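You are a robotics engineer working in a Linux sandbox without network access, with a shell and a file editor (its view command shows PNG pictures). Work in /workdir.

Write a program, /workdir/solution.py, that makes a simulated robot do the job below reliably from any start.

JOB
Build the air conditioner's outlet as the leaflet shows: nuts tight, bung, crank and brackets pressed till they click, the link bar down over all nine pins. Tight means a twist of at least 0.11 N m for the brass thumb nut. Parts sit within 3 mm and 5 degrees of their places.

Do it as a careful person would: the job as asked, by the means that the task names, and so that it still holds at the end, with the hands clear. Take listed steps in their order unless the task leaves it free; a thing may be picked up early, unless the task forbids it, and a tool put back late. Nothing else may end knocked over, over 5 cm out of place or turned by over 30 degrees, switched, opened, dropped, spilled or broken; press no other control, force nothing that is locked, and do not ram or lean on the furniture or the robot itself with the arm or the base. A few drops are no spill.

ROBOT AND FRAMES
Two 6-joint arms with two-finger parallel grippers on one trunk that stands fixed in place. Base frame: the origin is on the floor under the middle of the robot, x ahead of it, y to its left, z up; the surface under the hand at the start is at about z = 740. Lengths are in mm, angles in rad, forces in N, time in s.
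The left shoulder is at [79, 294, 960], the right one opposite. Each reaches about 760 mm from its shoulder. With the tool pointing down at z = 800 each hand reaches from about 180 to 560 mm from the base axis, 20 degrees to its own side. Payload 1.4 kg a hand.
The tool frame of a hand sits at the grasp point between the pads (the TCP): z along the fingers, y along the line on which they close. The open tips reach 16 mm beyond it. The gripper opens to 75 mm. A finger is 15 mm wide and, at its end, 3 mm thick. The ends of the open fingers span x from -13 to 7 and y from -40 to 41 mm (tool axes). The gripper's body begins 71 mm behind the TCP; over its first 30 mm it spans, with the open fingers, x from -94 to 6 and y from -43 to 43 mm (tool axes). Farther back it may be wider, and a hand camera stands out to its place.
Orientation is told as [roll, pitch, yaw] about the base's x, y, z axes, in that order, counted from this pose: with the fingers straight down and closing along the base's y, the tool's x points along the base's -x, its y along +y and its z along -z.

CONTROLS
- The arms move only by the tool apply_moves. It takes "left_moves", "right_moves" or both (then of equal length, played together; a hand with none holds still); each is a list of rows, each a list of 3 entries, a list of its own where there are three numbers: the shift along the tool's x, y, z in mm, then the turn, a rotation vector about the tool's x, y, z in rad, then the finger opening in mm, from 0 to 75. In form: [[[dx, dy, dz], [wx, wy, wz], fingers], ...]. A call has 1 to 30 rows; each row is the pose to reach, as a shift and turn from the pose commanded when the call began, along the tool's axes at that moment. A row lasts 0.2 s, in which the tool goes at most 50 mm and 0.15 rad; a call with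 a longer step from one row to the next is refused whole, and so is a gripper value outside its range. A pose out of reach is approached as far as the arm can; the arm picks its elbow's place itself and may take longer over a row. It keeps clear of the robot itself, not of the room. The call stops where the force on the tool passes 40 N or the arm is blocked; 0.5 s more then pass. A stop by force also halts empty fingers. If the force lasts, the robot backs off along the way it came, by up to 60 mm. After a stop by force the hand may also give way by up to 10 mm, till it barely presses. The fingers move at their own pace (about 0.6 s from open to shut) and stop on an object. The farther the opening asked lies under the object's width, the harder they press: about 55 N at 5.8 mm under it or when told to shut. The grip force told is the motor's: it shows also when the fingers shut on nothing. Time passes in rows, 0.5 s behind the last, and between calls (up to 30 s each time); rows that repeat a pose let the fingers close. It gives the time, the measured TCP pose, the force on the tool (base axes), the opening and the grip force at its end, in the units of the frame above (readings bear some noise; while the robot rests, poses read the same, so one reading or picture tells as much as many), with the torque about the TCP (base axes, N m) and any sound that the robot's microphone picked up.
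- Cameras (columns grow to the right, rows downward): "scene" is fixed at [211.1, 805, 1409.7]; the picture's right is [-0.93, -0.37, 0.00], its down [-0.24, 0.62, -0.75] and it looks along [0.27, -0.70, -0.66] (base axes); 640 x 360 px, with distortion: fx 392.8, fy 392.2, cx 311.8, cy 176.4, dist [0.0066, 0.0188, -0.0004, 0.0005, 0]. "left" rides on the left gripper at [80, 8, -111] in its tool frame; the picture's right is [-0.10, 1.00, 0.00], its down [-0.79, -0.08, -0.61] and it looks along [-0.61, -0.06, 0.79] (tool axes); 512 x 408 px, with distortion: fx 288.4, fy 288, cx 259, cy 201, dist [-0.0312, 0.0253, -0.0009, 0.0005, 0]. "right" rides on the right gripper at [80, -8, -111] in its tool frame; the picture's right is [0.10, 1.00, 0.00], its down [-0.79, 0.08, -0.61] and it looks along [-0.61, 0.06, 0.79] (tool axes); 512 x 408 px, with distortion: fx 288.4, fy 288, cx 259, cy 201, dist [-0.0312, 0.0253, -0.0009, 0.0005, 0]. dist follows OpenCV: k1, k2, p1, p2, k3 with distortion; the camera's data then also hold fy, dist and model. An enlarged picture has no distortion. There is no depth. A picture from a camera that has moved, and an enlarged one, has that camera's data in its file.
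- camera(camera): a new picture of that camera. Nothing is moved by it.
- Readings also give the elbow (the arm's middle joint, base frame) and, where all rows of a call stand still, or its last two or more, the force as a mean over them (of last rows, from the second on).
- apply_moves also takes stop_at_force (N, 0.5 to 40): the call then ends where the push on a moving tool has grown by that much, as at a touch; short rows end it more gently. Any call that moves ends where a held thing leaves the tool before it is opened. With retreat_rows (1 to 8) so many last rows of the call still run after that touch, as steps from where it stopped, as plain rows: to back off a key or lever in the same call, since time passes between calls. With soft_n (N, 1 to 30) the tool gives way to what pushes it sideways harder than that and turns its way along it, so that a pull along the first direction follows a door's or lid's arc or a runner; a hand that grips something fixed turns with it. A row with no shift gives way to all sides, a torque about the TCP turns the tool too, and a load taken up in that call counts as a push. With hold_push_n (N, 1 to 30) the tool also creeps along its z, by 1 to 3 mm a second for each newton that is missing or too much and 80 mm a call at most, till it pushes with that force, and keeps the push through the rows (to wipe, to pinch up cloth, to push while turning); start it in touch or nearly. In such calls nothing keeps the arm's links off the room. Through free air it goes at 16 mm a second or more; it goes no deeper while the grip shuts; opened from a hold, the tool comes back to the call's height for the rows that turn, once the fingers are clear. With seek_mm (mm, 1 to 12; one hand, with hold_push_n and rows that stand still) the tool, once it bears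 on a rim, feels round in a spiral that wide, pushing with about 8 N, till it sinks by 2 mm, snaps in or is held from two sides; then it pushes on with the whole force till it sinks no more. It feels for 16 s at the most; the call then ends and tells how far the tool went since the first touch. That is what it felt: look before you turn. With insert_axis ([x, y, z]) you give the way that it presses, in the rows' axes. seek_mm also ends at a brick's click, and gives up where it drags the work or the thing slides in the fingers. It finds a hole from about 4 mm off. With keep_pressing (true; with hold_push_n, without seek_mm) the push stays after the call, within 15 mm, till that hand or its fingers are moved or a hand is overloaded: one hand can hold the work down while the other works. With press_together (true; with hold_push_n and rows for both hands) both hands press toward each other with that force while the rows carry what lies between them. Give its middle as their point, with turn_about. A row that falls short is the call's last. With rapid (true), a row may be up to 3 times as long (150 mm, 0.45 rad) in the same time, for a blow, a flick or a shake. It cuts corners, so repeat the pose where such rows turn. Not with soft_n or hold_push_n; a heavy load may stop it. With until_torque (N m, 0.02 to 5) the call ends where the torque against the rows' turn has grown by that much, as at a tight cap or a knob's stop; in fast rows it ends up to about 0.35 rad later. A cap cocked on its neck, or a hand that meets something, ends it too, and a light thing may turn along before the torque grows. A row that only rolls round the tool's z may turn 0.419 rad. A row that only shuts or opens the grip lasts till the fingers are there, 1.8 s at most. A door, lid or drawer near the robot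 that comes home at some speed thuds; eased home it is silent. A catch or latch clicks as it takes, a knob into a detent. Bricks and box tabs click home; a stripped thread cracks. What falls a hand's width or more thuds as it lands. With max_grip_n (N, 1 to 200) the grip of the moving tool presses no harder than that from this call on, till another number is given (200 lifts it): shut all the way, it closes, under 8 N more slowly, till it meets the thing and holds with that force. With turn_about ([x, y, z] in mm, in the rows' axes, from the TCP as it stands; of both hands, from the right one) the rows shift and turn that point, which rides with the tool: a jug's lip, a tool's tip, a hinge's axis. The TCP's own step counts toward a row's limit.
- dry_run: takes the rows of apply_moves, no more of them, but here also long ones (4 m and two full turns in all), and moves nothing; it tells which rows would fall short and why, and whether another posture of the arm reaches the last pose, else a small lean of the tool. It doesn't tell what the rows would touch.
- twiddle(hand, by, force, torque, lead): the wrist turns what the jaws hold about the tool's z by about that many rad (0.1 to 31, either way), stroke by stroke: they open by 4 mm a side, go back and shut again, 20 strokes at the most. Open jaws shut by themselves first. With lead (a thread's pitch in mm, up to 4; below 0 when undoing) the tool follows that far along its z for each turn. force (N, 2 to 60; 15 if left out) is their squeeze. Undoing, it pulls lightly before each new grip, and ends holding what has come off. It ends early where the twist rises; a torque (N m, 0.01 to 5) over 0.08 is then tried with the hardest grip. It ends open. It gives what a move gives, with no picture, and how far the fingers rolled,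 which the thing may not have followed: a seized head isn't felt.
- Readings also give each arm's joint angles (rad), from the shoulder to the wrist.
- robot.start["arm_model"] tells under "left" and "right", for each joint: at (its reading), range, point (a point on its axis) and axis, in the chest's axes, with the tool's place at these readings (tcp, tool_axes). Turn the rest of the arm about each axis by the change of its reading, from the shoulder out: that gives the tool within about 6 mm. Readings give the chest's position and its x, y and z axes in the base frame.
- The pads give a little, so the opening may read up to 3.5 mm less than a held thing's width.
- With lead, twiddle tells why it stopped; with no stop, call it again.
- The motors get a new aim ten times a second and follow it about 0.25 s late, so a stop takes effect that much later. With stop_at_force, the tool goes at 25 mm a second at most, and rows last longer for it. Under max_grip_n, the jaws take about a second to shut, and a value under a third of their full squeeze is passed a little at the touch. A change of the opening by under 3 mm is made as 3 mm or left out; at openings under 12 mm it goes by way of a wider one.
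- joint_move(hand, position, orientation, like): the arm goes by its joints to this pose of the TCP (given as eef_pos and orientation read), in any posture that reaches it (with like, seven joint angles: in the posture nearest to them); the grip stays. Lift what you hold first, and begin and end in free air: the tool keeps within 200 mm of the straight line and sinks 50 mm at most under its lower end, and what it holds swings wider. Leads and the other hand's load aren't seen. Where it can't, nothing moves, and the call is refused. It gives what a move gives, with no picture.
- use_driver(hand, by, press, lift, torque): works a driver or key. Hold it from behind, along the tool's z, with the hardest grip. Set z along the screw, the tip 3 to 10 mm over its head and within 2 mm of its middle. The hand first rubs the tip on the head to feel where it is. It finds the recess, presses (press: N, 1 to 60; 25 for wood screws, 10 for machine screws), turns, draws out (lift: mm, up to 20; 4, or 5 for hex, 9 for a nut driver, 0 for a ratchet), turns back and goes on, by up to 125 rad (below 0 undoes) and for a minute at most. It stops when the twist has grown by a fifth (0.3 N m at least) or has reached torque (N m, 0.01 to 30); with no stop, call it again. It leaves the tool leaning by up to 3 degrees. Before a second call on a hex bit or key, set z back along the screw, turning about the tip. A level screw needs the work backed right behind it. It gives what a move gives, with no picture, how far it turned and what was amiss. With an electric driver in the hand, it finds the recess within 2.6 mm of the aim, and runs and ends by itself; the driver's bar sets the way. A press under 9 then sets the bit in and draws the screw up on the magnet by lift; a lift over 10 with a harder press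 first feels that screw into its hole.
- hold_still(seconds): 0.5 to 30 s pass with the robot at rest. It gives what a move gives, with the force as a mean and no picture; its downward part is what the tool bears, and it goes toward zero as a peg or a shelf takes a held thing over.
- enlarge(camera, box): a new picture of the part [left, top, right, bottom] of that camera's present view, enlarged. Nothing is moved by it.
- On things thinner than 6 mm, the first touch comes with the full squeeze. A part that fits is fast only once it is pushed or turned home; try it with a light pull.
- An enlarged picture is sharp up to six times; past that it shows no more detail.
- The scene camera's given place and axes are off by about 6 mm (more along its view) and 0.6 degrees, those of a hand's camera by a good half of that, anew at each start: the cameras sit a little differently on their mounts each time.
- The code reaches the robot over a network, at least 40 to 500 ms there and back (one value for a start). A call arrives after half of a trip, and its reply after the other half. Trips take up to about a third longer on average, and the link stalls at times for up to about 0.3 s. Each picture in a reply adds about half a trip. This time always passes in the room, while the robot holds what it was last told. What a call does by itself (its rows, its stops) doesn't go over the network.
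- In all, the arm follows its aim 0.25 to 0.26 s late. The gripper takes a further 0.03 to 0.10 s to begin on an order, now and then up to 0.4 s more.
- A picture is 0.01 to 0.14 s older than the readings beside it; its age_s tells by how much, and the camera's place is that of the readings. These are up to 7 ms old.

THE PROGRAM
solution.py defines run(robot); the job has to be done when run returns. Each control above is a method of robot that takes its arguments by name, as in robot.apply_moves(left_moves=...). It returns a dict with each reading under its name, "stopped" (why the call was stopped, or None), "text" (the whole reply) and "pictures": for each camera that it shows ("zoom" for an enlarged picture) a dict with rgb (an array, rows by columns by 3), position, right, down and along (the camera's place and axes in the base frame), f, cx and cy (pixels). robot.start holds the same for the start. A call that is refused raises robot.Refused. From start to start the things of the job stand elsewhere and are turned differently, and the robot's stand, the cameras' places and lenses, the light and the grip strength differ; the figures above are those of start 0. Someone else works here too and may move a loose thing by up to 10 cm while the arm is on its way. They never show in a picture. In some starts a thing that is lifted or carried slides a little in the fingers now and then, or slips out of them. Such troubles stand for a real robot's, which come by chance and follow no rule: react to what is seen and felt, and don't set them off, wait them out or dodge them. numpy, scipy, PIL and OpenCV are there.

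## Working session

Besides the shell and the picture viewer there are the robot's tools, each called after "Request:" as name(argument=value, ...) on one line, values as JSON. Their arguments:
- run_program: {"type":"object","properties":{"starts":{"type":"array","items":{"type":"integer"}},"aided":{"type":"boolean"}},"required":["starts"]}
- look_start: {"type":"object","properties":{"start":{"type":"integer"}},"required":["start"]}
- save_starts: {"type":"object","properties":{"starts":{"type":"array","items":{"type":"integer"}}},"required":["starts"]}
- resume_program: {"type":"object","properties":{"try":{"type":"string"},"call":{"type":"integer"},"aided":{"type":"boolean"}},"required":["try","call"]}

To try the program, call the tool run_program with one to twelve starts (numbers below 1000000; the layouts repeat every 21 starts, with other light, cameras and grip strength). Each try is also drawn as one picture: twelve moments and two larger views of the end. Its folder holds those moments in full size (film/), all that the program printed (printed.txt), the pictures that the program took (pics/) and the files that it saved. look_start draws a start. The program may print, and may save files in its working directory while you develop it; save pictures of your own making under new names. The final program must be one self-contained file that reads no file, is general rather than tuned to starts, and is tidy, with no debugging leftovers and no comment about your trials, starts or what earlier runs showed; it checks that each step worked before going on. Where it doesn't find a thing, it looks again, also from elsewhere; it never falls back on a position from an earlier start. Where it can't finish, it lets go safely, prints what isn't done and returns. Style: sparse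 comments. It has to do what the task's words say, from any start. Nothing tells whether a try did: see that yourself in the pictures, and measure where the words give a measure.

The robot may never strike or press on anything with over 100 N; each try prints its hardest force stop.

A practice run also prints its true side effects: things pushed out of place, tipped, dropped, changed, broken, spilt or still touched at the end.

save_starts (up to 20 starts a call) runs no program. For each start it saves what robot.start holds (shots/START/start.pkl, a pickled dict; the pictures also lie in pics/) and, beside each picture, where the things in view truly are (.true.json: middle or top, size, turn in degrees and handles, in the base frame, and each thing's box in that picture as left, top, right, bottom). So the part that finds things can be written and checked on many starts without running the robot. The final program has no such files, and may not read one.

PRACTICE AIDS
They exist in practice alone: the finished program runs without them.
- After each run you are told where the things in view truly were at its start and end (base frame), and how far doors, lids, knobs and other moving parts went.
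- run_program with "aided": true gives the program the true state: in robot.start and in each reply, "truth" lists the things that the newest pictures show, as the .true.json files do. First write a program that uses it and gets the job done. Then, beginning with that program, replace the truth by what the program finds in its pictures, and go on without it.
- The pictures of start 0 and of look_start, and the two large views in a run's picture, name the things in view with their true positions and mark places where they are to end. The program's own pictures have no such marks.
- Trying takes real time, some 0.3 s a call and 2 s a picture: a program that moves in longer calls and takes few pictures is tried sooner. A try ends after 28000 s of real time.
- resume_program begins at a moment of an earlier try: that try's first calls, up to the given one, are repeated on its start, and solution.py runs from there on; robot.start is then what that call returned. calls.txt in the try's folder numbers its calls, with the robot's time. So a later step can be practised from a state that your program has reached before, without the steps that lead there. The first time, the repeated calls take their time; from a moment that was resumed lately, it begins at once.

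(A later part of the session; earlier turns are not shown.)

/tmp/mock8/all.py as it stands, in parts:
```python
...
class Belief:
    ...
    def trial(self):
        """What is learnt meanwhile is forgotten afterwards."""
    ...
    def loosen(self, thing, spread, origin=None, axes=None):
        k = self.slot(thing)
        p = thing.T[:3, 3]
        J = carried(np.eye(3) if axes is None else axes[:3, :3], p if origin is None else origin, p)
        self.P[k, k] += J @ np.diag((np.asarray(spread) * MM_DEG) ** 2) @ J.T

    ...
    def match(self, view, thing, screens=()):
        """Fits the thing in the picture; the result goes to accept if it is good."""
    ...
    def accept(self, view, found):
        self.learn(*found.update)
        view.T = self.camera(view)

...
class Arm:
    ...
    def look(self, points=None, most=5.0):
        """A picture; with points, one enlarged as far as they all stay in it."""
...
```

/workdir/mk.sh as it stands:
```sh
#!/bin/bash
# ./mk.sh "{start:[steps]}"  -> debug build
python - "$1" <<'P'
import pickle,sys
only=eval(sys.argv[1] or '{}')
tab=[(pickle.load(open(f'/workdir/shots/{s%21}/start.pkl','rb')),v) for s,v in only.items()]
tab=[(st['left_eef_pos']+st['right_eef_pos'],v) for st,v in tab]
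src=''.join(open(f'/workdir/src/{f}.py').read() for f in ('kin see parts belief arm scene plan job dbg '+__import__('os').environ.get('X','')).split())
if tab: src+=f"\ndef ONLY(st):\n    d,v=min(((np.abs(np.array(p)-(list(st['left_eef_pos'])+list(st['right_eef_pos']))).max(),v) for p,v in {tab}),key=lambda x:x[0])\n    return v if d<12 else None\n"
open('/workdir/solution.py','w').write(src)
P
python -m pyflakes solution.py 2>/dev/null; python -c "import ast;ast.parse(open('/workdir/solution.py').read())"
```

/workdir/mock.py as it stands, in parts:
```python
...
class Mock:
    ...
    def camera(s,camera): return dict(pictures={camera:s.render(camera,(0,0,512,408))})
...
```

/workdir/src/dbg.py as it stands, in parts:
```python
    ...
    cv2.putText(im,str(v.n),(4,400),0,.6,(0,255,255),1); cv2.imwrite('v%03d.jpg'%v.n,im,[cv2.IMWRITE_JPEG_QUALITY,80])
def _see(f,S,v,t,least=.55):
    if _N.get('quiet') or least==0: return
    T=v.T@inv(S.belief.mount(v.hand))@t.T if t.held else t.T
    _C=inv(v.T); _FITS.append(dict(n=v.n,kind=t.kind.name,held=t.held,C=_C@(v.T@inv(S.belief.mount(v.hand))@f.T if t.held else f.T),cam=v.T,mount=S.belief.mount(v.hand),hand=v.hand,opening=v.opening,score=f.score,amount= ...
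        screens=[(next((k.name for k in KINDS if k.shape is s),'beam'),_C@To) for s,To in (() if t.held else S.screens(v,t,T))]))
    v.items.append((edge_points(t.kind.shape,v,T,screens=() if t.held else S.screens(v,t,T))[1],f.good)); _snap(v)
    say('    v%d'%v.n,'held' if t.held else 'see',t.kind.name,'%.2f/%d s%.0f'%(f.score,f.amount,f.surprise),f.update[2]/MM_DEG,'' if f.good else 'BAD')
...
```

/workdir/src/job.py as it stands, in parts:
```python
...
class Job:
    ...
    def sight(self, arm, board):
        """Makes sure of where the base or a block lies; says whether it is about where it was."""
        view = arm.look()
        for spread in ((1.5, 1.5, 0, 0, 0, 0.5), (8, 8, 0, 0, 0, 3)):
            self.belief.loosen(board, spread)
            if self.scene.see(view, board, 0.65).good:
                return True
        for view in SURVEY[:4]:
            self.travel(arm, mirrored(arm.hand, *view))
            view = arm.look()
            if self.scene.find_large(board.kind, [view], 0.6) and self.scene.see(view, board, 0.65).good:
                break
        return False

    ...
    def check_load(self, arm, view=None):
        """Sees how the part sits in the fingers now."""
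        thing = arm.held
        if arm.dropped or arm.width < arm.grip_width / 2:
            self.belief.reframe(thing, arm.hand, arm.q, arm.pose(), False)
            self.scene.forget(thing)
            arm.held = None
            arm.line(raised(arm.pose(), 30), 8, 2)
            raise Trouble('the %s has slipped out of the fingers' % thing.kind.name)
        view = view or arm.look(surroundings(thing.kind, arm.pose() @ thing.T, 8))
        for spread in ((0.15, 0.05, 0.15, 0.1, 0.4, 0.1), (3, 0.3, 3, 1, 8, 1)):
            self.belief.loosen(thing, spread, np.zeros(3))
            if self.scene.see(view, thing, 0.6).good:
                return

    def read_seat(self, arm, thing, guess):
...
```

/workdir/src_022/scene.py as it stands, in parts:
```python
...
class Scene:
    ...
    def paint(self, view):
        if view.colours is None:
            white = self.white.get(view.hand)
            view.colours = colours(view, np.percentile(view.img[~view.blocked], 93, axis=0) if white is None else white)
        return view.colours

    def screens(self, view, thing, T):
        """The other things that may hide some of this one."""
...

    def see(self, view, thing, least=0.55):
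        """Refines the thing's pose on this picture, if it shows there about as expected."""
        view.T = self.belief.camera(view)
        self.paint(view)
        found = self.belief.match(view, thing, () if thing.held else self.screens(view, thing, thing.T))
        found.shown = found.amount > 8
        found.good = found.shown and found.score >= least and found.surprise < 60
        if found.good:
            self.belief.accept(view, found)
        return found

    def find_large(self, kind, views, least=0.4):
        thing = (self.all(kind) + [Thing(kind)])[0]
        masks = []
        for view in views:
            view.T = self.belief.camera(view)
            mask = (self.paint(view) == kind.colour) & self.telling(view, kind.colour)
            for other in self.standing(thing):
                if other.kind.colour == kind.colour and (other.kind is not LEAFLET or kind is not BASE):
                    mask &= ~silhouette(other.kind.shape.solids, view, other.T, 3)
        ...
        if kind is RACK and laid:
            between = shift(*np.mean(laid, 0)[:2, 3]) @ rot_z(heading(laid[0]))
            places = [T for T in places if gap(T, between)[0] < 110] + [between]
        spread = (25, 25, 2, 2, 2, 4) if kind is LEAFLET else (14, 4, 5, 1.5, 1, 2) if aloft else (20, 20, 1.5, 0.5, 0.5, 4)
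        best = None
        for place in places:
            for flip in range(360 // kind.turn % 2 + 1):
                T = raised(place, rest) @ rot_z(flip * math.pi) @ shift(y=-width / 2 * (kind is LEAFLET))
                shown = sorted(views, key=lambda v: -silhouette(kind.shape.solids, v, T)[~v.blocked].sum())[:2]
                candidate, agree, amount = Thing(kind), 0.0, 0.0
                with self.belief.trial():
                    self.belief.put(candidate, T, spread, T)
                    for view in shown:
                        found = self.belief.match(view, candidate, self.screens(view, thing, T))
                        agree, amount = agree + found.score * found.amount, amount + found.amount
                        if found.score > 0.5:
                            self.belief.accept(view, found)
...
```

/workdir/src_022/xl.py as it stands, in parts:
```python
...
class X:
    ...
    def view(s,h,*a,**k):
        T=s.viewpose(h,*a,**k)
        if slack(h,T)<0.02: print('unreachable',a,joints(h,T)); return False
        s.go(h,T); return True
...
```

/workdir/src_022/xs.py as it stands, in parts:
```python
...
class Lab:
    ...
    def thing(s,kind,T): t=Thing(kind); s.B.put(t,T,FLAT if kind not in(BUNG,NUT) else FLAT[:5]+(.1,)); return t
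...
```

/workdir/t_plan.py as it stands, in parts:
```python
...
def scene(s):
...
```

```bash
cd /workdir && python - <<'E'
p='src/scene.py'; s=open(p).read()
def rep(a,b):
    global s
    assert a in s,a
    s=s.replace(a,b)
def between(a,b,new):
    global s
    i=s.index(a); j=s.index(b,i); s=s[:i]+new+s[j:]
between('    def see(self','    def find_large','''    def weigh(self, view, thing):
        view.T = self.belief.camera(view)
        self.paint(view)
        found = self.belief.match(view, thing, () if thing.held else self.screens(view, thing, thing.T))
        found.shown = found.amount > 8
        found.worth = found.score if found.shown and found.surprise < 60 else -1.0
        return found

    def see(self, view, thing, least=0.55, slip=None):
        """Refines the thing's pose on this picture, if it shows there about as expected or has slipped that far."""
        found = self.weigh(view, thing)
        if slip and found.worth < 0.85:
            origin = np.zeros(3) if thing.held else None
            with self.belief.trial():
                self.belief.loosen(thing, slip, origin)
                wider = self.weigh(view, thing)
            if wider.worth > max(found.worth + 0.1, least, 0.6):
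                self.belief.loosen(thing, slip, origin)
                found = wider
        found.good = found.worth >= least
        if found.good:
            self.belief.accept(view, found)
        return found

''')
open(p,'w').write(s)
p='src/job.py'; s=open(p).read()
rep('''        view = arm.look()
        for spread in ((1.5, 1.5, 0, 0, 0, 0.5), (8, 8, 0, 0, 0, 3)):
            self.belief.loosen(board, spread)
            if self.scene.see(view, board, 0.65).good:
                return True
''','''        self.belief.loosen(board, (1.5, 1.5, 0, 0, 0, 0.5))
        if self.scene.see(arm.look(), board, 0.62, (8, 8, 0, 0, 0, 3)).good:
            return True
''')
rep('''        for spread in ((0.15, 0.05, 0.15, 0.1, 0.4, 0.1), (3, 0.3, 3, 1, 8, 1)):
            self.belief.loosen(thing, spread, np.zeros(3))
            if self.scene.see(view, thing, 0.6).good:
                return
''','''        self.belief.loosen(thing, (0.15, 0.05, 0.15, 0.1, 0.4, 0.1), np.zeros(3))
        self.scene.see(view, thing, 0.5, (3, 0.3, 3, 1, 8, 1))
''')
open(p,'w').write(s)
p='src/dbg.py'; s=open(p).read()
rep("def _see(f,S,v,t,least=.55):","def _see(f,S,v,t,least=.55,slip=None):")
open(p,'w').write(s)
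E
(timeout 400 python mock.py 1 "[1,2,3]" > /tmp/m1.txt 2>&1 &  timeout 400 python mock.py 8 "[4,5,6,8]"  > /tmp/m8.txt 2>&1; wait); grep -h 'FIT\|again\|MOCK\|TRUE\|Error\|File' /tmp/mock1/out.txt /tmp/mock8/out.txt | cut -c1-250
```

```text
  79 c51 FIT motor [158.   13.    3.9] cpu42
 127 c87 PRINT again: the motor does not sit in its place
 132 c93 PRINT again: the motor is not where it seemed to be
 200 c136 FITTED motor False base [472.  104.9 739.9] y-90 t0
 203 c137 TRUE [('motor', [-0.4, -0.2, 0.0, -0.3, 0.3, 0.1])]
  78 c51 FIT vane [-65.  13.   5.] cpu40
 117 c80 FITTED vane True base [469.4  28.6 739.9] y-88 t0
 117 c80 FIT vane [-105.   13.    5.] cpu53
 150 c108 FITTED vane True base [469.6  28.3 739.9] y-88 t0
 150 c108 FIT vane [-145.   13.    5.] cpu65
 187 c136 FITTED vane True base [469.5  28.2 739.9] y-88 t0
 187 c136 FIT vane [-185.   13.    5.] cpu77
 223 c164 FITTED vane True base [469.6  28.2 739.9] y-88 t0
 223 c164 FIT vane [95. 13.  5.] cpu88
 264 c194 FITTED vane True base [469.   28.6 739.9] y-88 t0
 264 c194 FIT vane [55. 13.  5.] cpu97
 298 c221 FITTED vane True base [469.2  28.  739.9] y-88 t0
 298 c221 FIT vane [15. 13.  5.] cpu105
 338 c250 FITTED vane True base [469.5  28.  739.9] y-88 t0
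 338 c250 FIT vane [-25.  13.   5.] cpu114
 379 c279 FITTED vane True base [470.   28.1 739.9] y-88 t0
 392 c301 FIT link bar [-13.5  30.   60.8] cpu152
 422 c327 FITTED link bar True base [469.2  29.1 739.9] y-88 t0
 422 c327 FIT louvre [  0.  -39.   26.9] cpu159
 472 c368 FITTED louvre True base [473.5  29.1 740. ] y92 t0
 478 c369 TRUE [('link bar', [0.3, -0.1, 0.0, 0.7, -0.7, 0.0]), ('vane', [-0.1, 0.3, 0.0, -0.1, 0.0, 0.1]), ('vane', [0.3, -0.2, 0.0, -0.1, -0.0, -0.0]), ('vane', [-0.0, 0.3, 0.0, -0.2, -0.3, 0.1]), ('vane', [-0.0, 0.2, 0.0, -0.2, -0.3, 0.2]), ('vane
```

```bash
cd /workdir && python - <<'E'
p='src/scene.py'; s=open(p).read()
def rep(a,b):
    global s
    assert a in s,a
    s=s.replace(a,b)
rep('''                shown = sorted(views''','''                if thing.T is not None and kind.turn == 360 and T[:3, 0] @ thing.T[:3, 0] < 0 and not aloft:
                    continue
                shown = sorted(views''')
open(p,'w').write(s)
E
./mk.sh ""
```

```text
(no output)
```

Request:
run_program(starts=[1,5,6,8,9,12,13,16,18])

```text
start 1: the program ran to its end; ended at 722 s after 358 calls; force stops 0; side effects: none; picture: runs/023_start1/film.png
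truly, at the start (base frame, mm): air outlet base middle [476.0, 100.0, 759.0], turned -90.0 degrees; vane middle [197.0, 376.0, 774.0], turned 48.0 degrees; vane middle [263.0, 511.0, 774.0], turned -168.0 degrees; vane middle [408.0, 532.0, 774.0], turned -53.0 degrees; vane middle [594.0, 266.0, 774.0], turned 128.0 degrees; vane middle [473.0, 544.0, 774.0], turned -166.0 degrees; vane middle [325.0, 531.0, 774.0], turned 13.0 degrees; vane middle [612.0, 364.0, 774.0], turned -116.0 degrees; vane middle [518.0, 378.0, 778.0], turned -90.0 degrees; swing motor middle [591.0, -148.0, 755.0], turned -120.0 degrees; link bar middle [283.0, 106.0, 763.0], turned -88.0 degrees; louvre middle [356.0, 109.0, 763.0], turned -88.0 degrees; drain bung middle [399.0, -277.0, 749.0], turned -98.0 degrees; brass thumb nut middle [481.0, -186.0, 762.0], turned 169.0 degrees; brass thumb nut middle [311.0, -156.0, 762.0], turned -171.0 degrees; louvre bracket middle [302.0, -291.0, 746.0], turned 61.0 degrees
truly, at the end (base frame, mm): air outlet base middle [474.0, 99.0, 759.0], turned -91.0 degrees; vane middle [197.0, 376.0, 774.0], turned 48.0 degrees; vane middle [263.0, 511.0, 774.0], turned -168.0 degrees; vane middle [408.0, 532.0, 774.0], turned -53.0 degrees; vane middle [594.0, 266.0, 774.0], turned 128.0 degrees; vane middle [473.0, 544.0, 774.0], turned -166.0 degrees; vane middle [325.0, 531.0, 774.0], turned 13.0 degrees; vane middle [612.0, 364.0, 774.0], turned -116.0 degrees; vane middle [518.0, 378.0, 778.0], turned -90.0 degrees; swing motor middle [485.0, -59.0, 759.0], turned -91.0 degrees; link bar middle [283.0, 106.0, 763.0], turned -88.0 degrees; louvre middle [356.0, 109.0, 763.0], turned -88.0 degrees; drain bung middle [517.0, 119.0, 754.0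], turned -175.0 degrees; brass thumb nut middle [486.0, -33.0, 770.0], turned 81.0 degrees; brass thumb nut middle [485.0, -85.0, 772.0], turned 141.0 degrees; louvre bracket middle [302.0, -291.0, 746.0], turned 61.0 degrees
stopped: row 1 steps farther than a row can; nothing moved
not done: nut
not done: crank
not done: vane
not done: vane
not done: vane
not done: vane
not done: vane
not done: vane
not done: vane
not done: vane
not done: link bar
not done: bracket
not done: bracket
not done: louvre

start 5: the program ran to its end; ended at 434 s after 218 calls; force stops 0; side effects: none; picture: runs/023_start5/film.png
truly, at the start (base frame, mm): air outlet base middle [501.0, 59.0, 759.0], turned -96.0 degrees; vane middle [309.0, 457.0, 774.0], turned -47.0 degrees; vane middle [201.0, 201.0, 774.0], turned 0.0 degrees; vane middle [251.0, 260.0, 774.0], turned -79.0 degrees; vane middle [586.0, 436.0, 774.0], turned -81.0 degrees; vane middle [222.0, 460.0, 774.0], turned -19.0 degrees; vane middle [441.0, 462.0, 774.0], turned 143.0 degrees; vane middle [517.0, 362.0, 778.0], turned -90.0 degrees; vane middle [517.0, 318.0, 778.0], turned -90.0 degrees; swing motor middle [296.0, -328.0, 755.0], turned 31.0 degrees; link bar middle [252.0, 29.0, 763.0], turned -88.0 degrees; louvre middle [325.0, 32.0, 763.0], turned -88.0 degrees; drain bung middle [205.0, -94.0, 749.0], turned 86.0 degrees; brass thumb nut middle [588.0, -261.0, 747.0], turned -126.0 degrees; brass thumb nut middle [434.0, -314.0, 747.0], turned 134.0 degrees; louvre bracket middle [379.0, -170.0, 746.0], turned 110.0 degrees
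truly, at the end (base frame, mm): air outlet base middle [501.0, 60.0, 759.0], turned -96.0 degrees; vane middle [309.0, 457.0, 774.0], turned -47.0 degrees; vane middle [586.0, 436.0, 774.0], turned -81.0 degrees; vane middle [222.0, 460.0, 774.0], turned -19.0 degrees; vane middle [517.0, 362.0, 778.0], turned -90.0 degrees; vane middle [517.0, 318.0, 778.0], turned -90.0 degrees; swing motor middle [496.0, -99.0, 759.0], turned -96.0 degrees; link bar middle [252.0, 29.0, 763.0], turned -88.0 degrees; louvre middle [325.0, 32.0, 763.0], turned -88.0 degrees; drain bung middle [545.0, 75.0, 754.0], turned -25.0 degrees; brass thumb nut middle [499.0, -73.0, 771.0], turned -127.0 degrees; brass thumb nut middle [434.0, -314.0, 747.0], turned 134.0 degrees; louvre bracket middle [379.0, -170.0, 746.0], turned 110.0 degrees; louvre bracket middle [552.0, -335.0, 746.0], turned -138.0 degrees; crank middle [368.0, -261.0, 761.0], turned 29.0 degrees; regulator knob middle [258.0, 592.0, 757.0], turned -90.0 degrees
stopped: row 1 steps farther than a row can; nothing moved
not done: nut
not done: nut
not done: crank
not done: vane
not done: vane
not done: vane
not done: vane
not done: vane
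not done: vane
not done: vane
not done: vane
not done: link bar
not done: bracket
not done: bracket
not done: louvre

start 6: the program ran to its end; ended at 920 s after 444 calls; force stops 0; side effects: none; picture: runs/023_start6/film.png
truly, at the start (base frame, mm): air outlet base middle [503.0, -26.0, 759.0], turned -90.0 degrees; vane middle [260.0, 269.0, 774.0], turned 151.0 degrees; vane middle [313.0, 402.0, 774.0], turned 60.0 degrees; vane middle [432.0, 423.0, 774.0], turned -72.0 degrees; vane middle [518.0, 440.0, 774.0], turned 50.0 degrees; vane middle [497.0, 379.0, 774.0], turned 102.0 degrees; vane middle [611.0, 167.0, 774.0], turned 26.0 degrees; vane middle [626.0, -41.0, 774.0], turned -29.0 degrees; vane middle [607.0, 433.0, 774.0], turned 110.0 degrees; swing motor middle [627.0, -125.0, 755.0], turned 55.0 degrees; link bar middle [289.0, 17.0, 763.0], turned -89.0 degrees; louvre middle [362.0, 18.0, 763.0], turned -89.0 degrees; drain bung middle [304.0, -211.0, 749.0], turned -128.0 degrees; brass thumb nut middle [391.0, -251.0, 747.0], turned -124.0 degrees; brass thumb nut middle [385.0, -410.0, 747.0], turned 50.0 degrees; louvre bracket middle [642.0, -274.0, 746.0], turned 94.0 degrees
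truly, at the end (base frame, mm): air outlet base middle [565.0, -30.0, 759.0], turned -115.0 degrees; vane middle [260.0, 269.0, 774.0], turned 151.0 degrees; vane middle [313.0, 402.0, 774.0], turned 60.0 degrees; vane middle [432.0, 423.0, 774.0], turned -72.0 degrees; vane middle [518.0, 440.0, 774.0], turned 50.0 degrees; vane middle [497.0, 379.0, 774.0], turned 102.0 degrees; vane middle [672.0, 180.0, 745.0], turned 171.0 degrees; vane middle [662.0, -55.0, 745.0], turned 137.0 degrees; vane middle [607.0, 433.0, 774.0], turned 110.0 degrees; swing motor middle [510.0, -178.0, 759.0], turned -115.0 degrees; link bar middle [289.0, 17.0, 763.0], turned -89.0 degrees; louvre middle [362.0, 18.0, 763.0], turned -89.0 degrees; drain bung middle [612.0, -30.0, 754.0], turned 131.0 degrees; brass thumb nut middle [500.0, -203.0, 770.0], turned 43.0 degrees; brass thumb nut middle [521.0, -156.0, 770.0], turned 28.0 degrees; louvre bracket middle [642.0, -274.0, 746.0], turned 94.0 degrees
again: the base does not lie as it did
again: no grip reaches the crank and its place
again: no grip reaches the crank and its place
again: no grip reaches the crank and its place
again: no grip reaches the crank and its place
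again: no grip reaches the crank and its place
again: no grip reaches the crank and its place
not done: crank
not done: vane
not done: vane
not done: vane
not done: vane
not done: vane
not done: vane
not done: vane
not done: vane
not done: link bar
not done: bracket
not done: bracket
not done: louvre

start 8: the program ran to its end; ended at 537 s after 251 calls; force stops 0; side effects: none; picture: runs/023_start8/film.png
truly, at the start (base frame, mm): air outlet base middle [472.0, 30.0, 759.0], turned -88.0 degrees; vane middle [272.0, 462.0, 774.0], turned -134.0 degrees; vane middle [217.0, 97.0, 774.0], turned 12.0 degrees; vane middle [582.0, 216.0, 774.0], turned -162.0 degrees; vane middle [342.0, 466.0, 774.0], turned -168.0 degrees; vane middle [604.0, 457.0, 774.0], turned -149.0 degrees; vane middle [535.0, 457.0, 774.0], turned -161.0 degrees; vane middle [215.0, 218.0, 774.0], turned -11.0 degrees; vane middle [610.0, 360.0, 774.0], turned 152.0 degrees; swing motor middle [234.0, -189.0, 755.0], turned 165.0 degrees; link bar middle [266.0, 50.0, 763.0], turned -90.0 degrees; louvre middle [339.0, 50.0, 763.0], turned -90.0 degrees; drain bung middle [570.0, -57.0, 749.0], turned -141.0 degrees; brass thumb nut middle [587.0, -8.0, 747.0], turned -6.0 degrees; brass thumb nut middle [471.0, -210.0, 762.0], turned -104.0 degrees; louvre bracket middle [240.0, -349.0, 746.0], turned 114.0 degrees
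truly, at the end (base frame, mm): air outlet base middle [474.0, 31.0, 759.0], turned -88.0 degrees; vane middle [272.0, 462.0, 774.0], turned -134.0 degrees; vane middle [217.0, 97.0, 774.0], turned 12.0 degrees; vane middle [582.0, 216.0, 774.0], turned -162.0 degrees; vane middle [342.0, 466.0, 774.0], turned -168.0 degrees; vane middle [604.0, 457.0, 774.0], turned -149.0 degrees; vane middle [535.0, 457.0, 774.0], turned -161.0 degrees; vane middle [215.0, 218.0, 774.0], turned -11.0 degrees; vane middle [610.0, 360.0, 774.0], turned 152.0 degrees; swing motor middle [493.0, -126.0, 759.0], turned -87.0 degrees; link bar middle [266.0, 50.0, 763.0], turned -90.0 degrees; louvre middle [339.0, 50.0, 763.0], turned -90.0 degrees; drain bung middle [515.0, 52.0, 754.0], turned 160.0 degrees; brass thumb nut middle [587.0, -8.0, 747.0], turned -6.0 degrees; brass thumb nut middle [492.0, -101.0, 770.0], turned -171.0 degrees; louvre bracket middle [240.0, -349.0, 746.0], turned 114.0 degrees
stopped: row 1 steps farther than a row can; nothing moved
not done: nut
not done: nut
not done: crank
not done: vane
not done: vane
not done: vane
not done: vane
not done: vane
not done: vane
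not done: vane
not done: vane
not done: link bar
not done: bracket
not done: bracket
not done: louvre

start 9: the program ran to its end; ended at 959 s after 473 calls; force stops 0; side effects: none; picture: runs/023_start9/film.png
truly, at the start (base frame, mm): air outlet base middle [509.0, 117.0, 759.0], turned -90.0 degrees; vane middle [510.0, 530.0, 774.0], turned -155.0 degrees; vane middle [435.0, 524.0, 774.0], turned -8.0 degrees; vane middle [355.0, 547.0, 774.0], turned 132.0 degrees; vane middle [694.0, 414.0, 774.0], turned -8.0 degrees; vane middle [488.0, 416.0, 778.0], turned -91.0 degrees; vane middle [588.0, 510.0, 774.0], turned -103.0 degrees; vane middle [568.0, 414.0, 778.0], turned -91.0 degrees; vane middle [567.0, 370.0, 778.0], turned -91.0 degrees; swing motor middle [674.0, -161.0, 755.0], turned -125.0 degrees; link bar middle [287.0, 71.0, 763.0], turned -92.0 degrees; louvre middle [360.0, 69.0, 763.0], turned -92.0 degrees; drain bung middle [251.0, -218.0, 749.0], turned 37.0 degrees; brass thumb nut middle [620.0, -40.0, 747.0], turned 145.0 degrees; brass thumb nut middle [532.0, -310.0, 747.0], turned 175.0 degrees; louvre bracket middle [475.0, -123.0, 746.0], turned 177.0 degrees
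truly, at the end (base frame, mm): air outlet base middle [519.0, 119.0, 759.0], turned -96.0 degrees; vane middle [510.0, 530.0, 774.0], turned -155.0 degrees; vane middle [435.0, 524.0, 774.0], turned -8.0 degrees; vane middle [355.0, 547.0, 774.0], turned 132.0 degrees; vane middle [694.0, 414.0, 774.0], turned -8.0 degrees; vane middle [488.0, 416.0, 778.0], turned -91.0 degrees; vane middle [588.0, 510.0, 774.0], turned -103.0 degrees; vane middle [568.0, 414.0, 778.0], turned -91.0 degrees; vane middle [567.0, 370.0, 778.0], turned -91.0 degrees; swing motor middle [515.0, -39.0, 759.0], turned -96.0 degrees; drain bung middle [563.0, 135.0, 755.0], turned 90.0 degrees; brass thumb nut middle [512.0, -65.0, 770.0], turned 56.0 degrees; brass thumb nut middle [517.0, -13.0, 770.0], turned 36.0 degrees; louvre bracket middle [475.0, -123.0, 746.0], turned 177.0 degrees; louvre bracket middle [300.0, -300.0, 746.0], turned -24.0 degrees; crank middle [375.0, -185.0, 761.0], turned 148.0 degrees
again: no grip reaches the crank and its place
again: no grip reaches the crank and its place
again: no grip reaches the crank and its place
again: no grip reaches the crank and its place
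again: no grip reaches the crank and its place
again: no grip reaches the crank and its place
not done: crank
not done: vane
not done: vane
not done: vane
not done: vane
not done: vane
not done: vane
not done: vane
not done: vane
not done: link bar
not done: bracket
not done: bracket
not done: louvre

start 12: the program ran to its end; ended at 420 s after 189 calls; force stops 0; side effects: none; picture: runs/023_start12/film.png
truly, at the start (base frame, mm): air outlet base middle [539.0, 119.0, 759.0], turned -89.0 degrees; vane middle [242.0, 278.0, 774.0], turned -27.0 degrees; vane middle [231.0, 141.0, 774.0], turned -157.0 degrees; vane middle [357.0, 412.0, 778.0], turned -90.0 degrees; vane middle [600.0, 372.0, 774.0], turned 168.0 degrees; vane middle [454.0, 471.0, 774.0], turned 49.0 degrees; vane middle [283.0, 513.0, 774.0], turned -111.0 degrees; vane middle [641.0, 441.0, 774.0], turned -17.0 degrees; vane middle [695.0, 420.0, 774.0], turned 156.0 degrees; swing motor middle [686.0, -253.0, 755.0], turned -77.0 degrees; link bar middle [324.0, 102.0, 763.0], turned -94.0 degrees; louvre middle [397.0, 97.0, 763.0], turned -94.0 degrees; drain bung middle [592.0, -278.0, 749.0], turned 50.0 degrees; brass thumb nut middle [542.0, -150.0, 762.0], turned 3.0 degrees; brass thumb nut middle [350.0, -304.0, 747.0], turned -1.0 degrees; louvre bracket middle [248.0, -280.0, 746.0], turned -1.0 degrees
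truly, at the end (base frame, mm): air outlet base middle [540.0, 120.0, 759.0], turned -89.0 degrees; vane middle [242.0, 278.0, 774.0], turned -27.0 degrees; vane middle [231.0, 141.0, 774.0], turned -157.0 degrees; vane middle [357.0, 412.0, 778.0], turned -90.0 degrees; vane middle [600.0, 372.0, 774.0], turned 168.0 degrees; vane middle [454.0, 471.0, 774.0], turned 49.0 degrees; vane middle [283.0, 513.0, 774.0], turned -111.0 degrees; vane middle [641.0, 441.0, 774.0], turned -17.0 degrees; vane middle [695.0, 420.0, 774.0], turned 156.0 degrees; swing motor middle [686.0, -253.0, 755.0], turned -77.0 degrees; link bar middle [324.0, 102.0, 763.0], turned -94.0 degrees; louvre middle [397.0, 97.0, 763.0], turned -94.0 degrees; drain bung middle [582.0, 140.0, 754.0], turned 6.0 degrees; brass thumb nut middle [542.0, -150.0, 762.0], turned 3.0 degrees; brass thumb nut middle [350.0, -304.0, 747.0], turned -1.0 degrees; louvre bracket middle [248.0, -280.0, 746.0], turned -1.0 degrees
again: the motor is not where it seemed to be
again: the motor is not where it seemed to be
not done: motor
not done: nut
not done: nut
not done: crank
not done: vane
not done: vane
not done: vane
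not done: vane
not done: vane
not done: vane
not done: vane
not done: vane
not done: link bar
not done: bracket
not done: bracket
not done: louvre

start 13: the program ran to its end; ended at 227 s after 112 calls; force stops 0; side effects: none; picture: runs/023_start13/film.png
truly, at the start (base frame, mm): air outlet base middle [504.0, -15.0, 759.0], turned -90.0 degrees; vane middle [315.0, 434.0, 774.0], turned -170.0 degrees; vane middle [261.0, 322.0, 774.0], turned -18.0 degrees; vane middle [407.0, 312.0, 778.0], turned -90.0 degrees; vane middle [261.0, 211.0, 774.0], turned 102.0 degrees; vane middle [697.0, 334.0, 774.0], turned -127.0 degrees; vane middle [506.0, 399.0, 774.0], turned 108.0 degrees; vane middle [360.0, 405.0, 774.0], turned 159.0 degrees; vane middle [631.0, 76.0, 774.0], turned -6.0 degrees; swing motor middle [716.0, -298.0, 755.0], turned 61.0 degrees; link bar middle [313.0, 20.0, 763.0], turned -90.0 degrees; louvre middle [386.0, 20.0, 763.0], turned -90.0 degrees; drain bung middle [636.0, -237.0, 749.0], turned -63.0 degrees; brass thumb nut middle [541.0, -386.0, 747.0], turned 122.0 degrees; brass thumb nut middle [273.0, -307.0, 747.0], turned -42.0 degrees; louvre bracket middle [257.0, -165.0, 746.0], turned 132.0 degrees
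truly, at the end (base frame, mm): air outlet base middle [502.0, -16.0, 759.0], turned -90.0 degrees; vane middle [315.0, 434.0, 774.0], turned -170.0 degrees; vane middle [261.0, 322.0, 774.0], turned -18.0 degrees; vane middle [407.0, 312.0, 778.0], turned -90.0 degrees; vane middle [261.0, 211.0, 774.0], turned 102.0 degrees; vane middle [697.0, 334.0, 774.0], turned -127.0 degrees; vane middle [506.0, 399.0, 774.0], turned 108.0 degrees; vane middle [360.0, 405.0, 774.0], turned 159.0 degrees; swing motor middle [716.0, -298.0, 755.0], turned 61.0 degrees; link bar middle [313.0, 20.0, 763.0], turned -90.0 degrees; louvre middle [386.0, 20.0, 763.0], turned -90.0 degrees; brass thumb nut middle [541.0, -386.0, 747.0], turned 122.0 degrees; brass thumb nut middle [273.0, -307.0, 747.0], turned -42.0 degrees; louvre bracket middle [257.0, -165.0, 746.0], turned 132.0 degrees; louvre bracket middle [318.0, -407.0, 746.0], turned -119.0 degrees; crank middle [459.0, -368.0, 746.0], turned 117.0 degrees
again: the bung does not lie as it did
again: no grip reaches the motor and its place
again: no grip reaches the motor and its place
again: no grip reaches the motor and its place
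again: no grip reaches the motor and its place
again: no grip reaches the motor and its place
again: no grip reaches the motor and its place
not done: motor
not done: nut
not done: nut
not done: crank
not done: vane
not done: vane
not done: vane
not done: vane
not done: vane
not done: vane
not done: vane
not done: vane
not done: link bar
not done: bracket
not done: bracket
not done: louvre

start 16: the program ran to its end; ended at 609 s after 340 calls; force stops 3, the hardest at 42 N; side effects: none; picture: runs/023_start16/film.png
truly, at the start (base frame, mm): air outlet base middle [516.0, 69.0, 759.0], turned -90.0 degrees; vane middle [252.0, 58.0, 774.0], turned 6.0 degrees; vane middle [319.0, 480.0, 774.0], turned 120.0 degrees; vane middle [407.0, 362.0, 778.0], turned -90.0 degrees; vane middle [382.0, 451.0, 774.0], turned 173.0 degrees; vane middle [472.0, 469.0, 774.0], turned -154.0 degrees; vane middle [487.0, 318.0, 778.0], turned -90.0 degrees; vane middle [660.0, 398.0, 774.0], turned -12.0 degrees; vane middle [667.0, 463.0, 774.0], turned 45.0 degrees; swing motor middle [365.0, -329.0, 755.0], turned -71.0 degrees; link bar middle [317.0, 70.0, 763.0], turned -90.0 degrees; louvre middle [390.0, 69.0, 763.0], turned -90.0 degrees; drain bung middle [444.0, -169.0, 749.0], turned -124.0 degrees; brass thumb nut middle [653.0, -284.0, 747.0], turned -17.0 degrees; louvre bracket middle [718.0, -298.0, 746.0], turned 138.0 degrees; louvre bracket middle [622.0, -46.0, 746.0], turned -122.0 degrees
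truly, at the end (base frame, mm): air outlet base middle [502.0, 79.0, 759.0], turned -90.0 degrees; vane middle [252.0, 58.0, 774.0], turned 6.0 degrees; vane middle [319.0, 480.0, 774.0], turned 120.0 degrees; vane middle [407.0, 362.0, 778.0], turned -90.0 degrees; vane middle [382.0, 451.0, 774.0], turned 173.0 degrees; vane middle [472.0, 469.0, 774.0], turned -154.0 degrees; vane middle [487.0, 318.0, 778.0], turned -90.0 degrees; vane middle [660.0, 398.0, 774.0], turned -12.0 degrees; vane middle [667.0, 463.0, 774.0], turned 45.0 degrees; swing motor middle [516.0, -79.0, 759.0], turned -90.0 degrees; link bar middle [317.0, 70.0, 763.0], turned -90.0 degrees; louvre middle [390.0, 69.0, 763.0], turned -90.0 degrees; drain bung middle [544.0, 99.0, 754.0], turned -89.0 degrees; brass thumb nut middle [653.0, -284.0, 747.0], turned -17.0 degrees; brass thumb nut middle [516.0, -53.0, 770.0], turned 142.0 degrees; louvre bracket middle [718.0, -298.0, 746.0], turned 138.0 degrees
stopped: row 1 steps farther than a row can; nothing moved
not done: nut
not done: nut
not done: crank
not done: vane
not done: vane
not done: vane
not done: vane
not done: vane
not done: vane
not done: vane
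not done: vane
not done: link bar
not done: bracket
not done: bracket
not done: louvre

start 18: the program ran to its end; ended at 2116 s after 1197 calls; force stops 6, the hardest at 42 N; side effects: none; picture: runs/023_start18/film.png
truly, at the start (base frame, mm): air outlet base middle [476.0, 100.0, 759.0], turned -90.0 degrees; vane middle [297.0, 408.0, 778.0], turned -94.0 degrees; vane middle [294.0, 364.0, 778.0], turned -94.0 degrees; vane middle [666.0, 516.0, 774.0], turned 65.0 degrees; vane middle [228.0, 292.0, 774.0], turned 8.0 degrees; vane middle [574.0, 246.0, 774.0], turned -37.0 degrees; vane middle [227.0, 442.0, 774.0], turned -28.0 degrees; vane middle [430.0, 502.0, 774.0], turned 33.0 degrees; vane middle [342.0, 500.0, 774.0], turned -140.0 degrees; swing motor middle [373.0, -288.0, 755.0], turned 178.0 degrees; link bar middle [266.0, 100.0, 763.0], turned -90.0 degrees; louvre middle [339.0, 100.0, 763.0], turned -90.0 degrees; drain bung middle [214.0, 78.0, 749.0], turned 73.0 degrees; brass thumb nut middle [314.0, -286.0, 747.0], turned 133.0 degrees; brass thumb nut middle [386.0, -67.0, 747.0], turned 125.0 degrees; louvre bracket middle [488.0, -278.0, 746.0], turned 178.0 degrees
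truly, at the end (base frame, mm): air outlet base middle [486.0, 103.0, 759.0], turned -96.0 degrees; vane middle [512.0, 246.0, 777.0], turned -97.0 degrees; vane middle [508.0, 206.0, 777.0], turned -96.0 degrees; vane middle [500.0, 127.0, 778.0], turned -97.0 degrees; vane middle [496.0, 86.0, 778.0], turned -96.0 degrees; vane middle [504.0, 166.0, 778.0], turned -96.0 degrees; vane middle [492.0, 47.0, 778.0], turned -97.0 degrees; vane middle [488.0, 7.0, 778.0], turned -97.0 degrees; swing motor middle [483.0, -56.0, 759.0], turned -96.0 degrees; link bar middle [518.0, 112.0, 805.0], turned -96.0 degrees; louvre middle [447.0, 107.0, 771.0], turned 84.0 degrees; drain bung middle [530.0, 118.0, 755.0], turned 68.0 degrees; brass thumb nut middle [480.0, -82.0, 770.0], turned 56.0 degrees; brass thumb nut middle [485.0, -30.0, 770.0], turned 47.0 degrees; louvre bracket middle [427.0, -87.0, 762.0], turned -96.0 degrees; crank middle [491.0, -57.0, 788.0], turned -97.0 degrees
again: the crank does not go in
again: the vane does not sit in its place
again: the louvre does not go in
again: the base does not lie as it did
```

View /workdir/runs/023_start18/film.png

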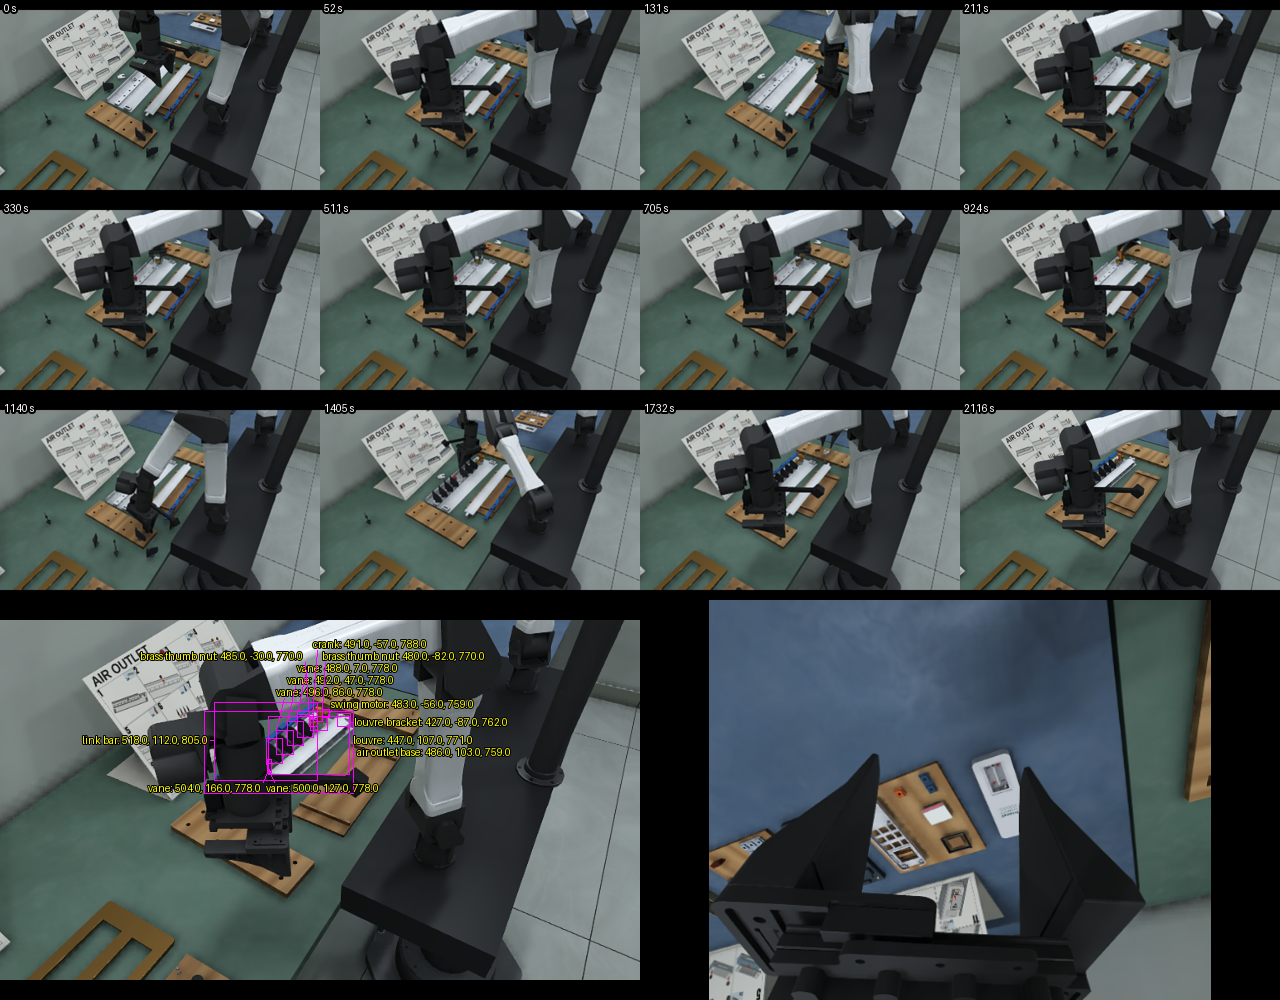

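```bash
cd /workdir; cp -r src src_023; grep -h 'turn \|measure nut\|stroke\|FIT\|PRINT' runs/023_start5/out.txt | cut -c1-210 | tail -n 42
```

```text
  86 c51 FIT bung [-20.   42.    5.6] cpu27
 161 c88 FITTED bung True base [497.2  60.4 739.6] y-96 t0
 161 c88 FIT motor [158.   13.    3.9] cpu30
 213 c116 FITTED motor True base [500.2  63.4 739.6] y-96 t0
 213 c116 FIT nut [132.   13.   23.3] cpu40
 257 c144  measure nut [132.   12.9  28.6] [ -0.1   0.8 -90. ] ray [-4.2 -1.3  9. ] base [500.2  64.5] -95.5
 257 c144  stroke ('right', 5, array([0. , 0. , 8.5]), np.float64(120.0), np.float64(-60.0))
 265 c148  measure nut [132.   13.1  28.8] [ 0.3 -0.6 -0. ] ray [4.2 3.1 8.5] base [497.9  62.8] -95.3
 269 c151  measure nut [132.1  13.2  29. ] [ 0.4 -0.8 -0. ] ray [4.9 3.4 8. ] base [498.1  63.1] -95.2
 278 c153    turn {'until_torque': 0.09} True 26 F [3.6 2.2 1.7] M [0.02, -0.16, 0.05] w 18.2 16.3 yaw-59
 286 c158  measure nut [132.   13.2  28.2] [ 0.4 -0.8 -0. ] ray [4.9 3.5 8. ] base [497.1  62.6] -95.3
 300 c162    turn {'until_torque': 0.09} True 26 F [ 6.5  4.5 -0.5] M [-0.06, 0.09, 0.07] w 18.2 16.2 yaw-60
 308 c167  measure nut [131.9  13.1  27.8] [ 0.4 -0.8 -0. ] ray [4.9 3.4 8. ] base [496.9  62.9] -95.2
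 317 c169    turn {'until_torque': 0.09} True 26 F [0.4 1.2 0.7] M [-0.05, -0.01, 0.09] w 18.2 16.1 yaw-60
 326 c174  measure nut [132.   13.2  27.5] [ 0.3 -0.9 -0. ] ray [4.8 3.5 8.1] base [497.1  62.7] -95.4
 336 c176    turn {'until_torque': 0.09} True 26 F [4.9 2.9 0. ] M [-0.06, -0.09, 0.05] w 18.2 16.2 yaw-60
 344 c181  measure nut [132.   13.2  27. ] [ 0.4 -0.9  0. ] ray [4.9 3.4 8. ] base [497.5  63.2] -95.4
 353 c183    turn {'until_torque': 0.09} True 26 F [8.5 3.4 0.7] M [0.0, 0.09, 0.09] w 18.2 16.6 yaw-60
 362 c188  measure nut [132.   13.2  26.6] [ 0.4 -0.9  0. ] ray [4.8 3.4 8.1] base [498.   62.8] -95.5
 371 c190    turn {'until_torque': 0.09} True 26 F [-3.4 -1.7 -0.1] M [0.09, -0.15, 0.06] w 18.2 16.4 yaw-60
 379 c195  measure nut [131.9  13.1  26.1] [ 0.4 -0.8  0. ] ray [4.8 3.5 8. ] base [497.5  62.9] -95.4
 390 c198    turn {'until_torque': 0.09} True 26 F [-4.8 -2.2 -0.1] M [0.05, -0.13, 0.09] w 18.2 16.5 yaw-60
 398 c203  measure nut [131.9  13.1  25.8] [ 0.3 -0.9  0. ] ray [4.8 3.4 8.1] base [497.2  63.4] -95.3
 409 c206    turn {'until_torque': 0.09} True 26 F [ 5.8  2.8 -0.2] M [0.09, -0.14, 0.06] w 18.2 16.6 yaw-60
 417 c211  measure nut [132.   13.2  25.5] [ 0.3 -0.8  0. ] ray [4.9 3.5 8. ] base [496.4  63.9] -95.6
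 426 c214    turn {'until_torque': 0.09} True 26 F [6.  2.4 2.3] M [-0.05, -0.04, 0.08] w 18.2 16.7 yaw-59
 428 c215 PRINT stopped: row 1 steps farther than a row can; nothing moved
 428 c215 PRINT not done: nut
 428 c215 PRINT not done: nut
 428 c215 PRINT not done: crank
 428 c215 PRINT not done: vane
 428 c215 PRINT not done: vane
 428 c215 PRINT not done: vane
 428 c215 PRINT not done: vane
 428 c215 PRINT not done: vane
 428 c215 PRINT not done: vane
 428 c215 PRINT not done: vane
 428 c215 PRINT not done: vane
 428 c215 PRINT not done: link bar
 428 c215 PRINT not done: bracket
 428 c215 PRINT not done: bracket
 428 c215 PRINT not done: louvre
```

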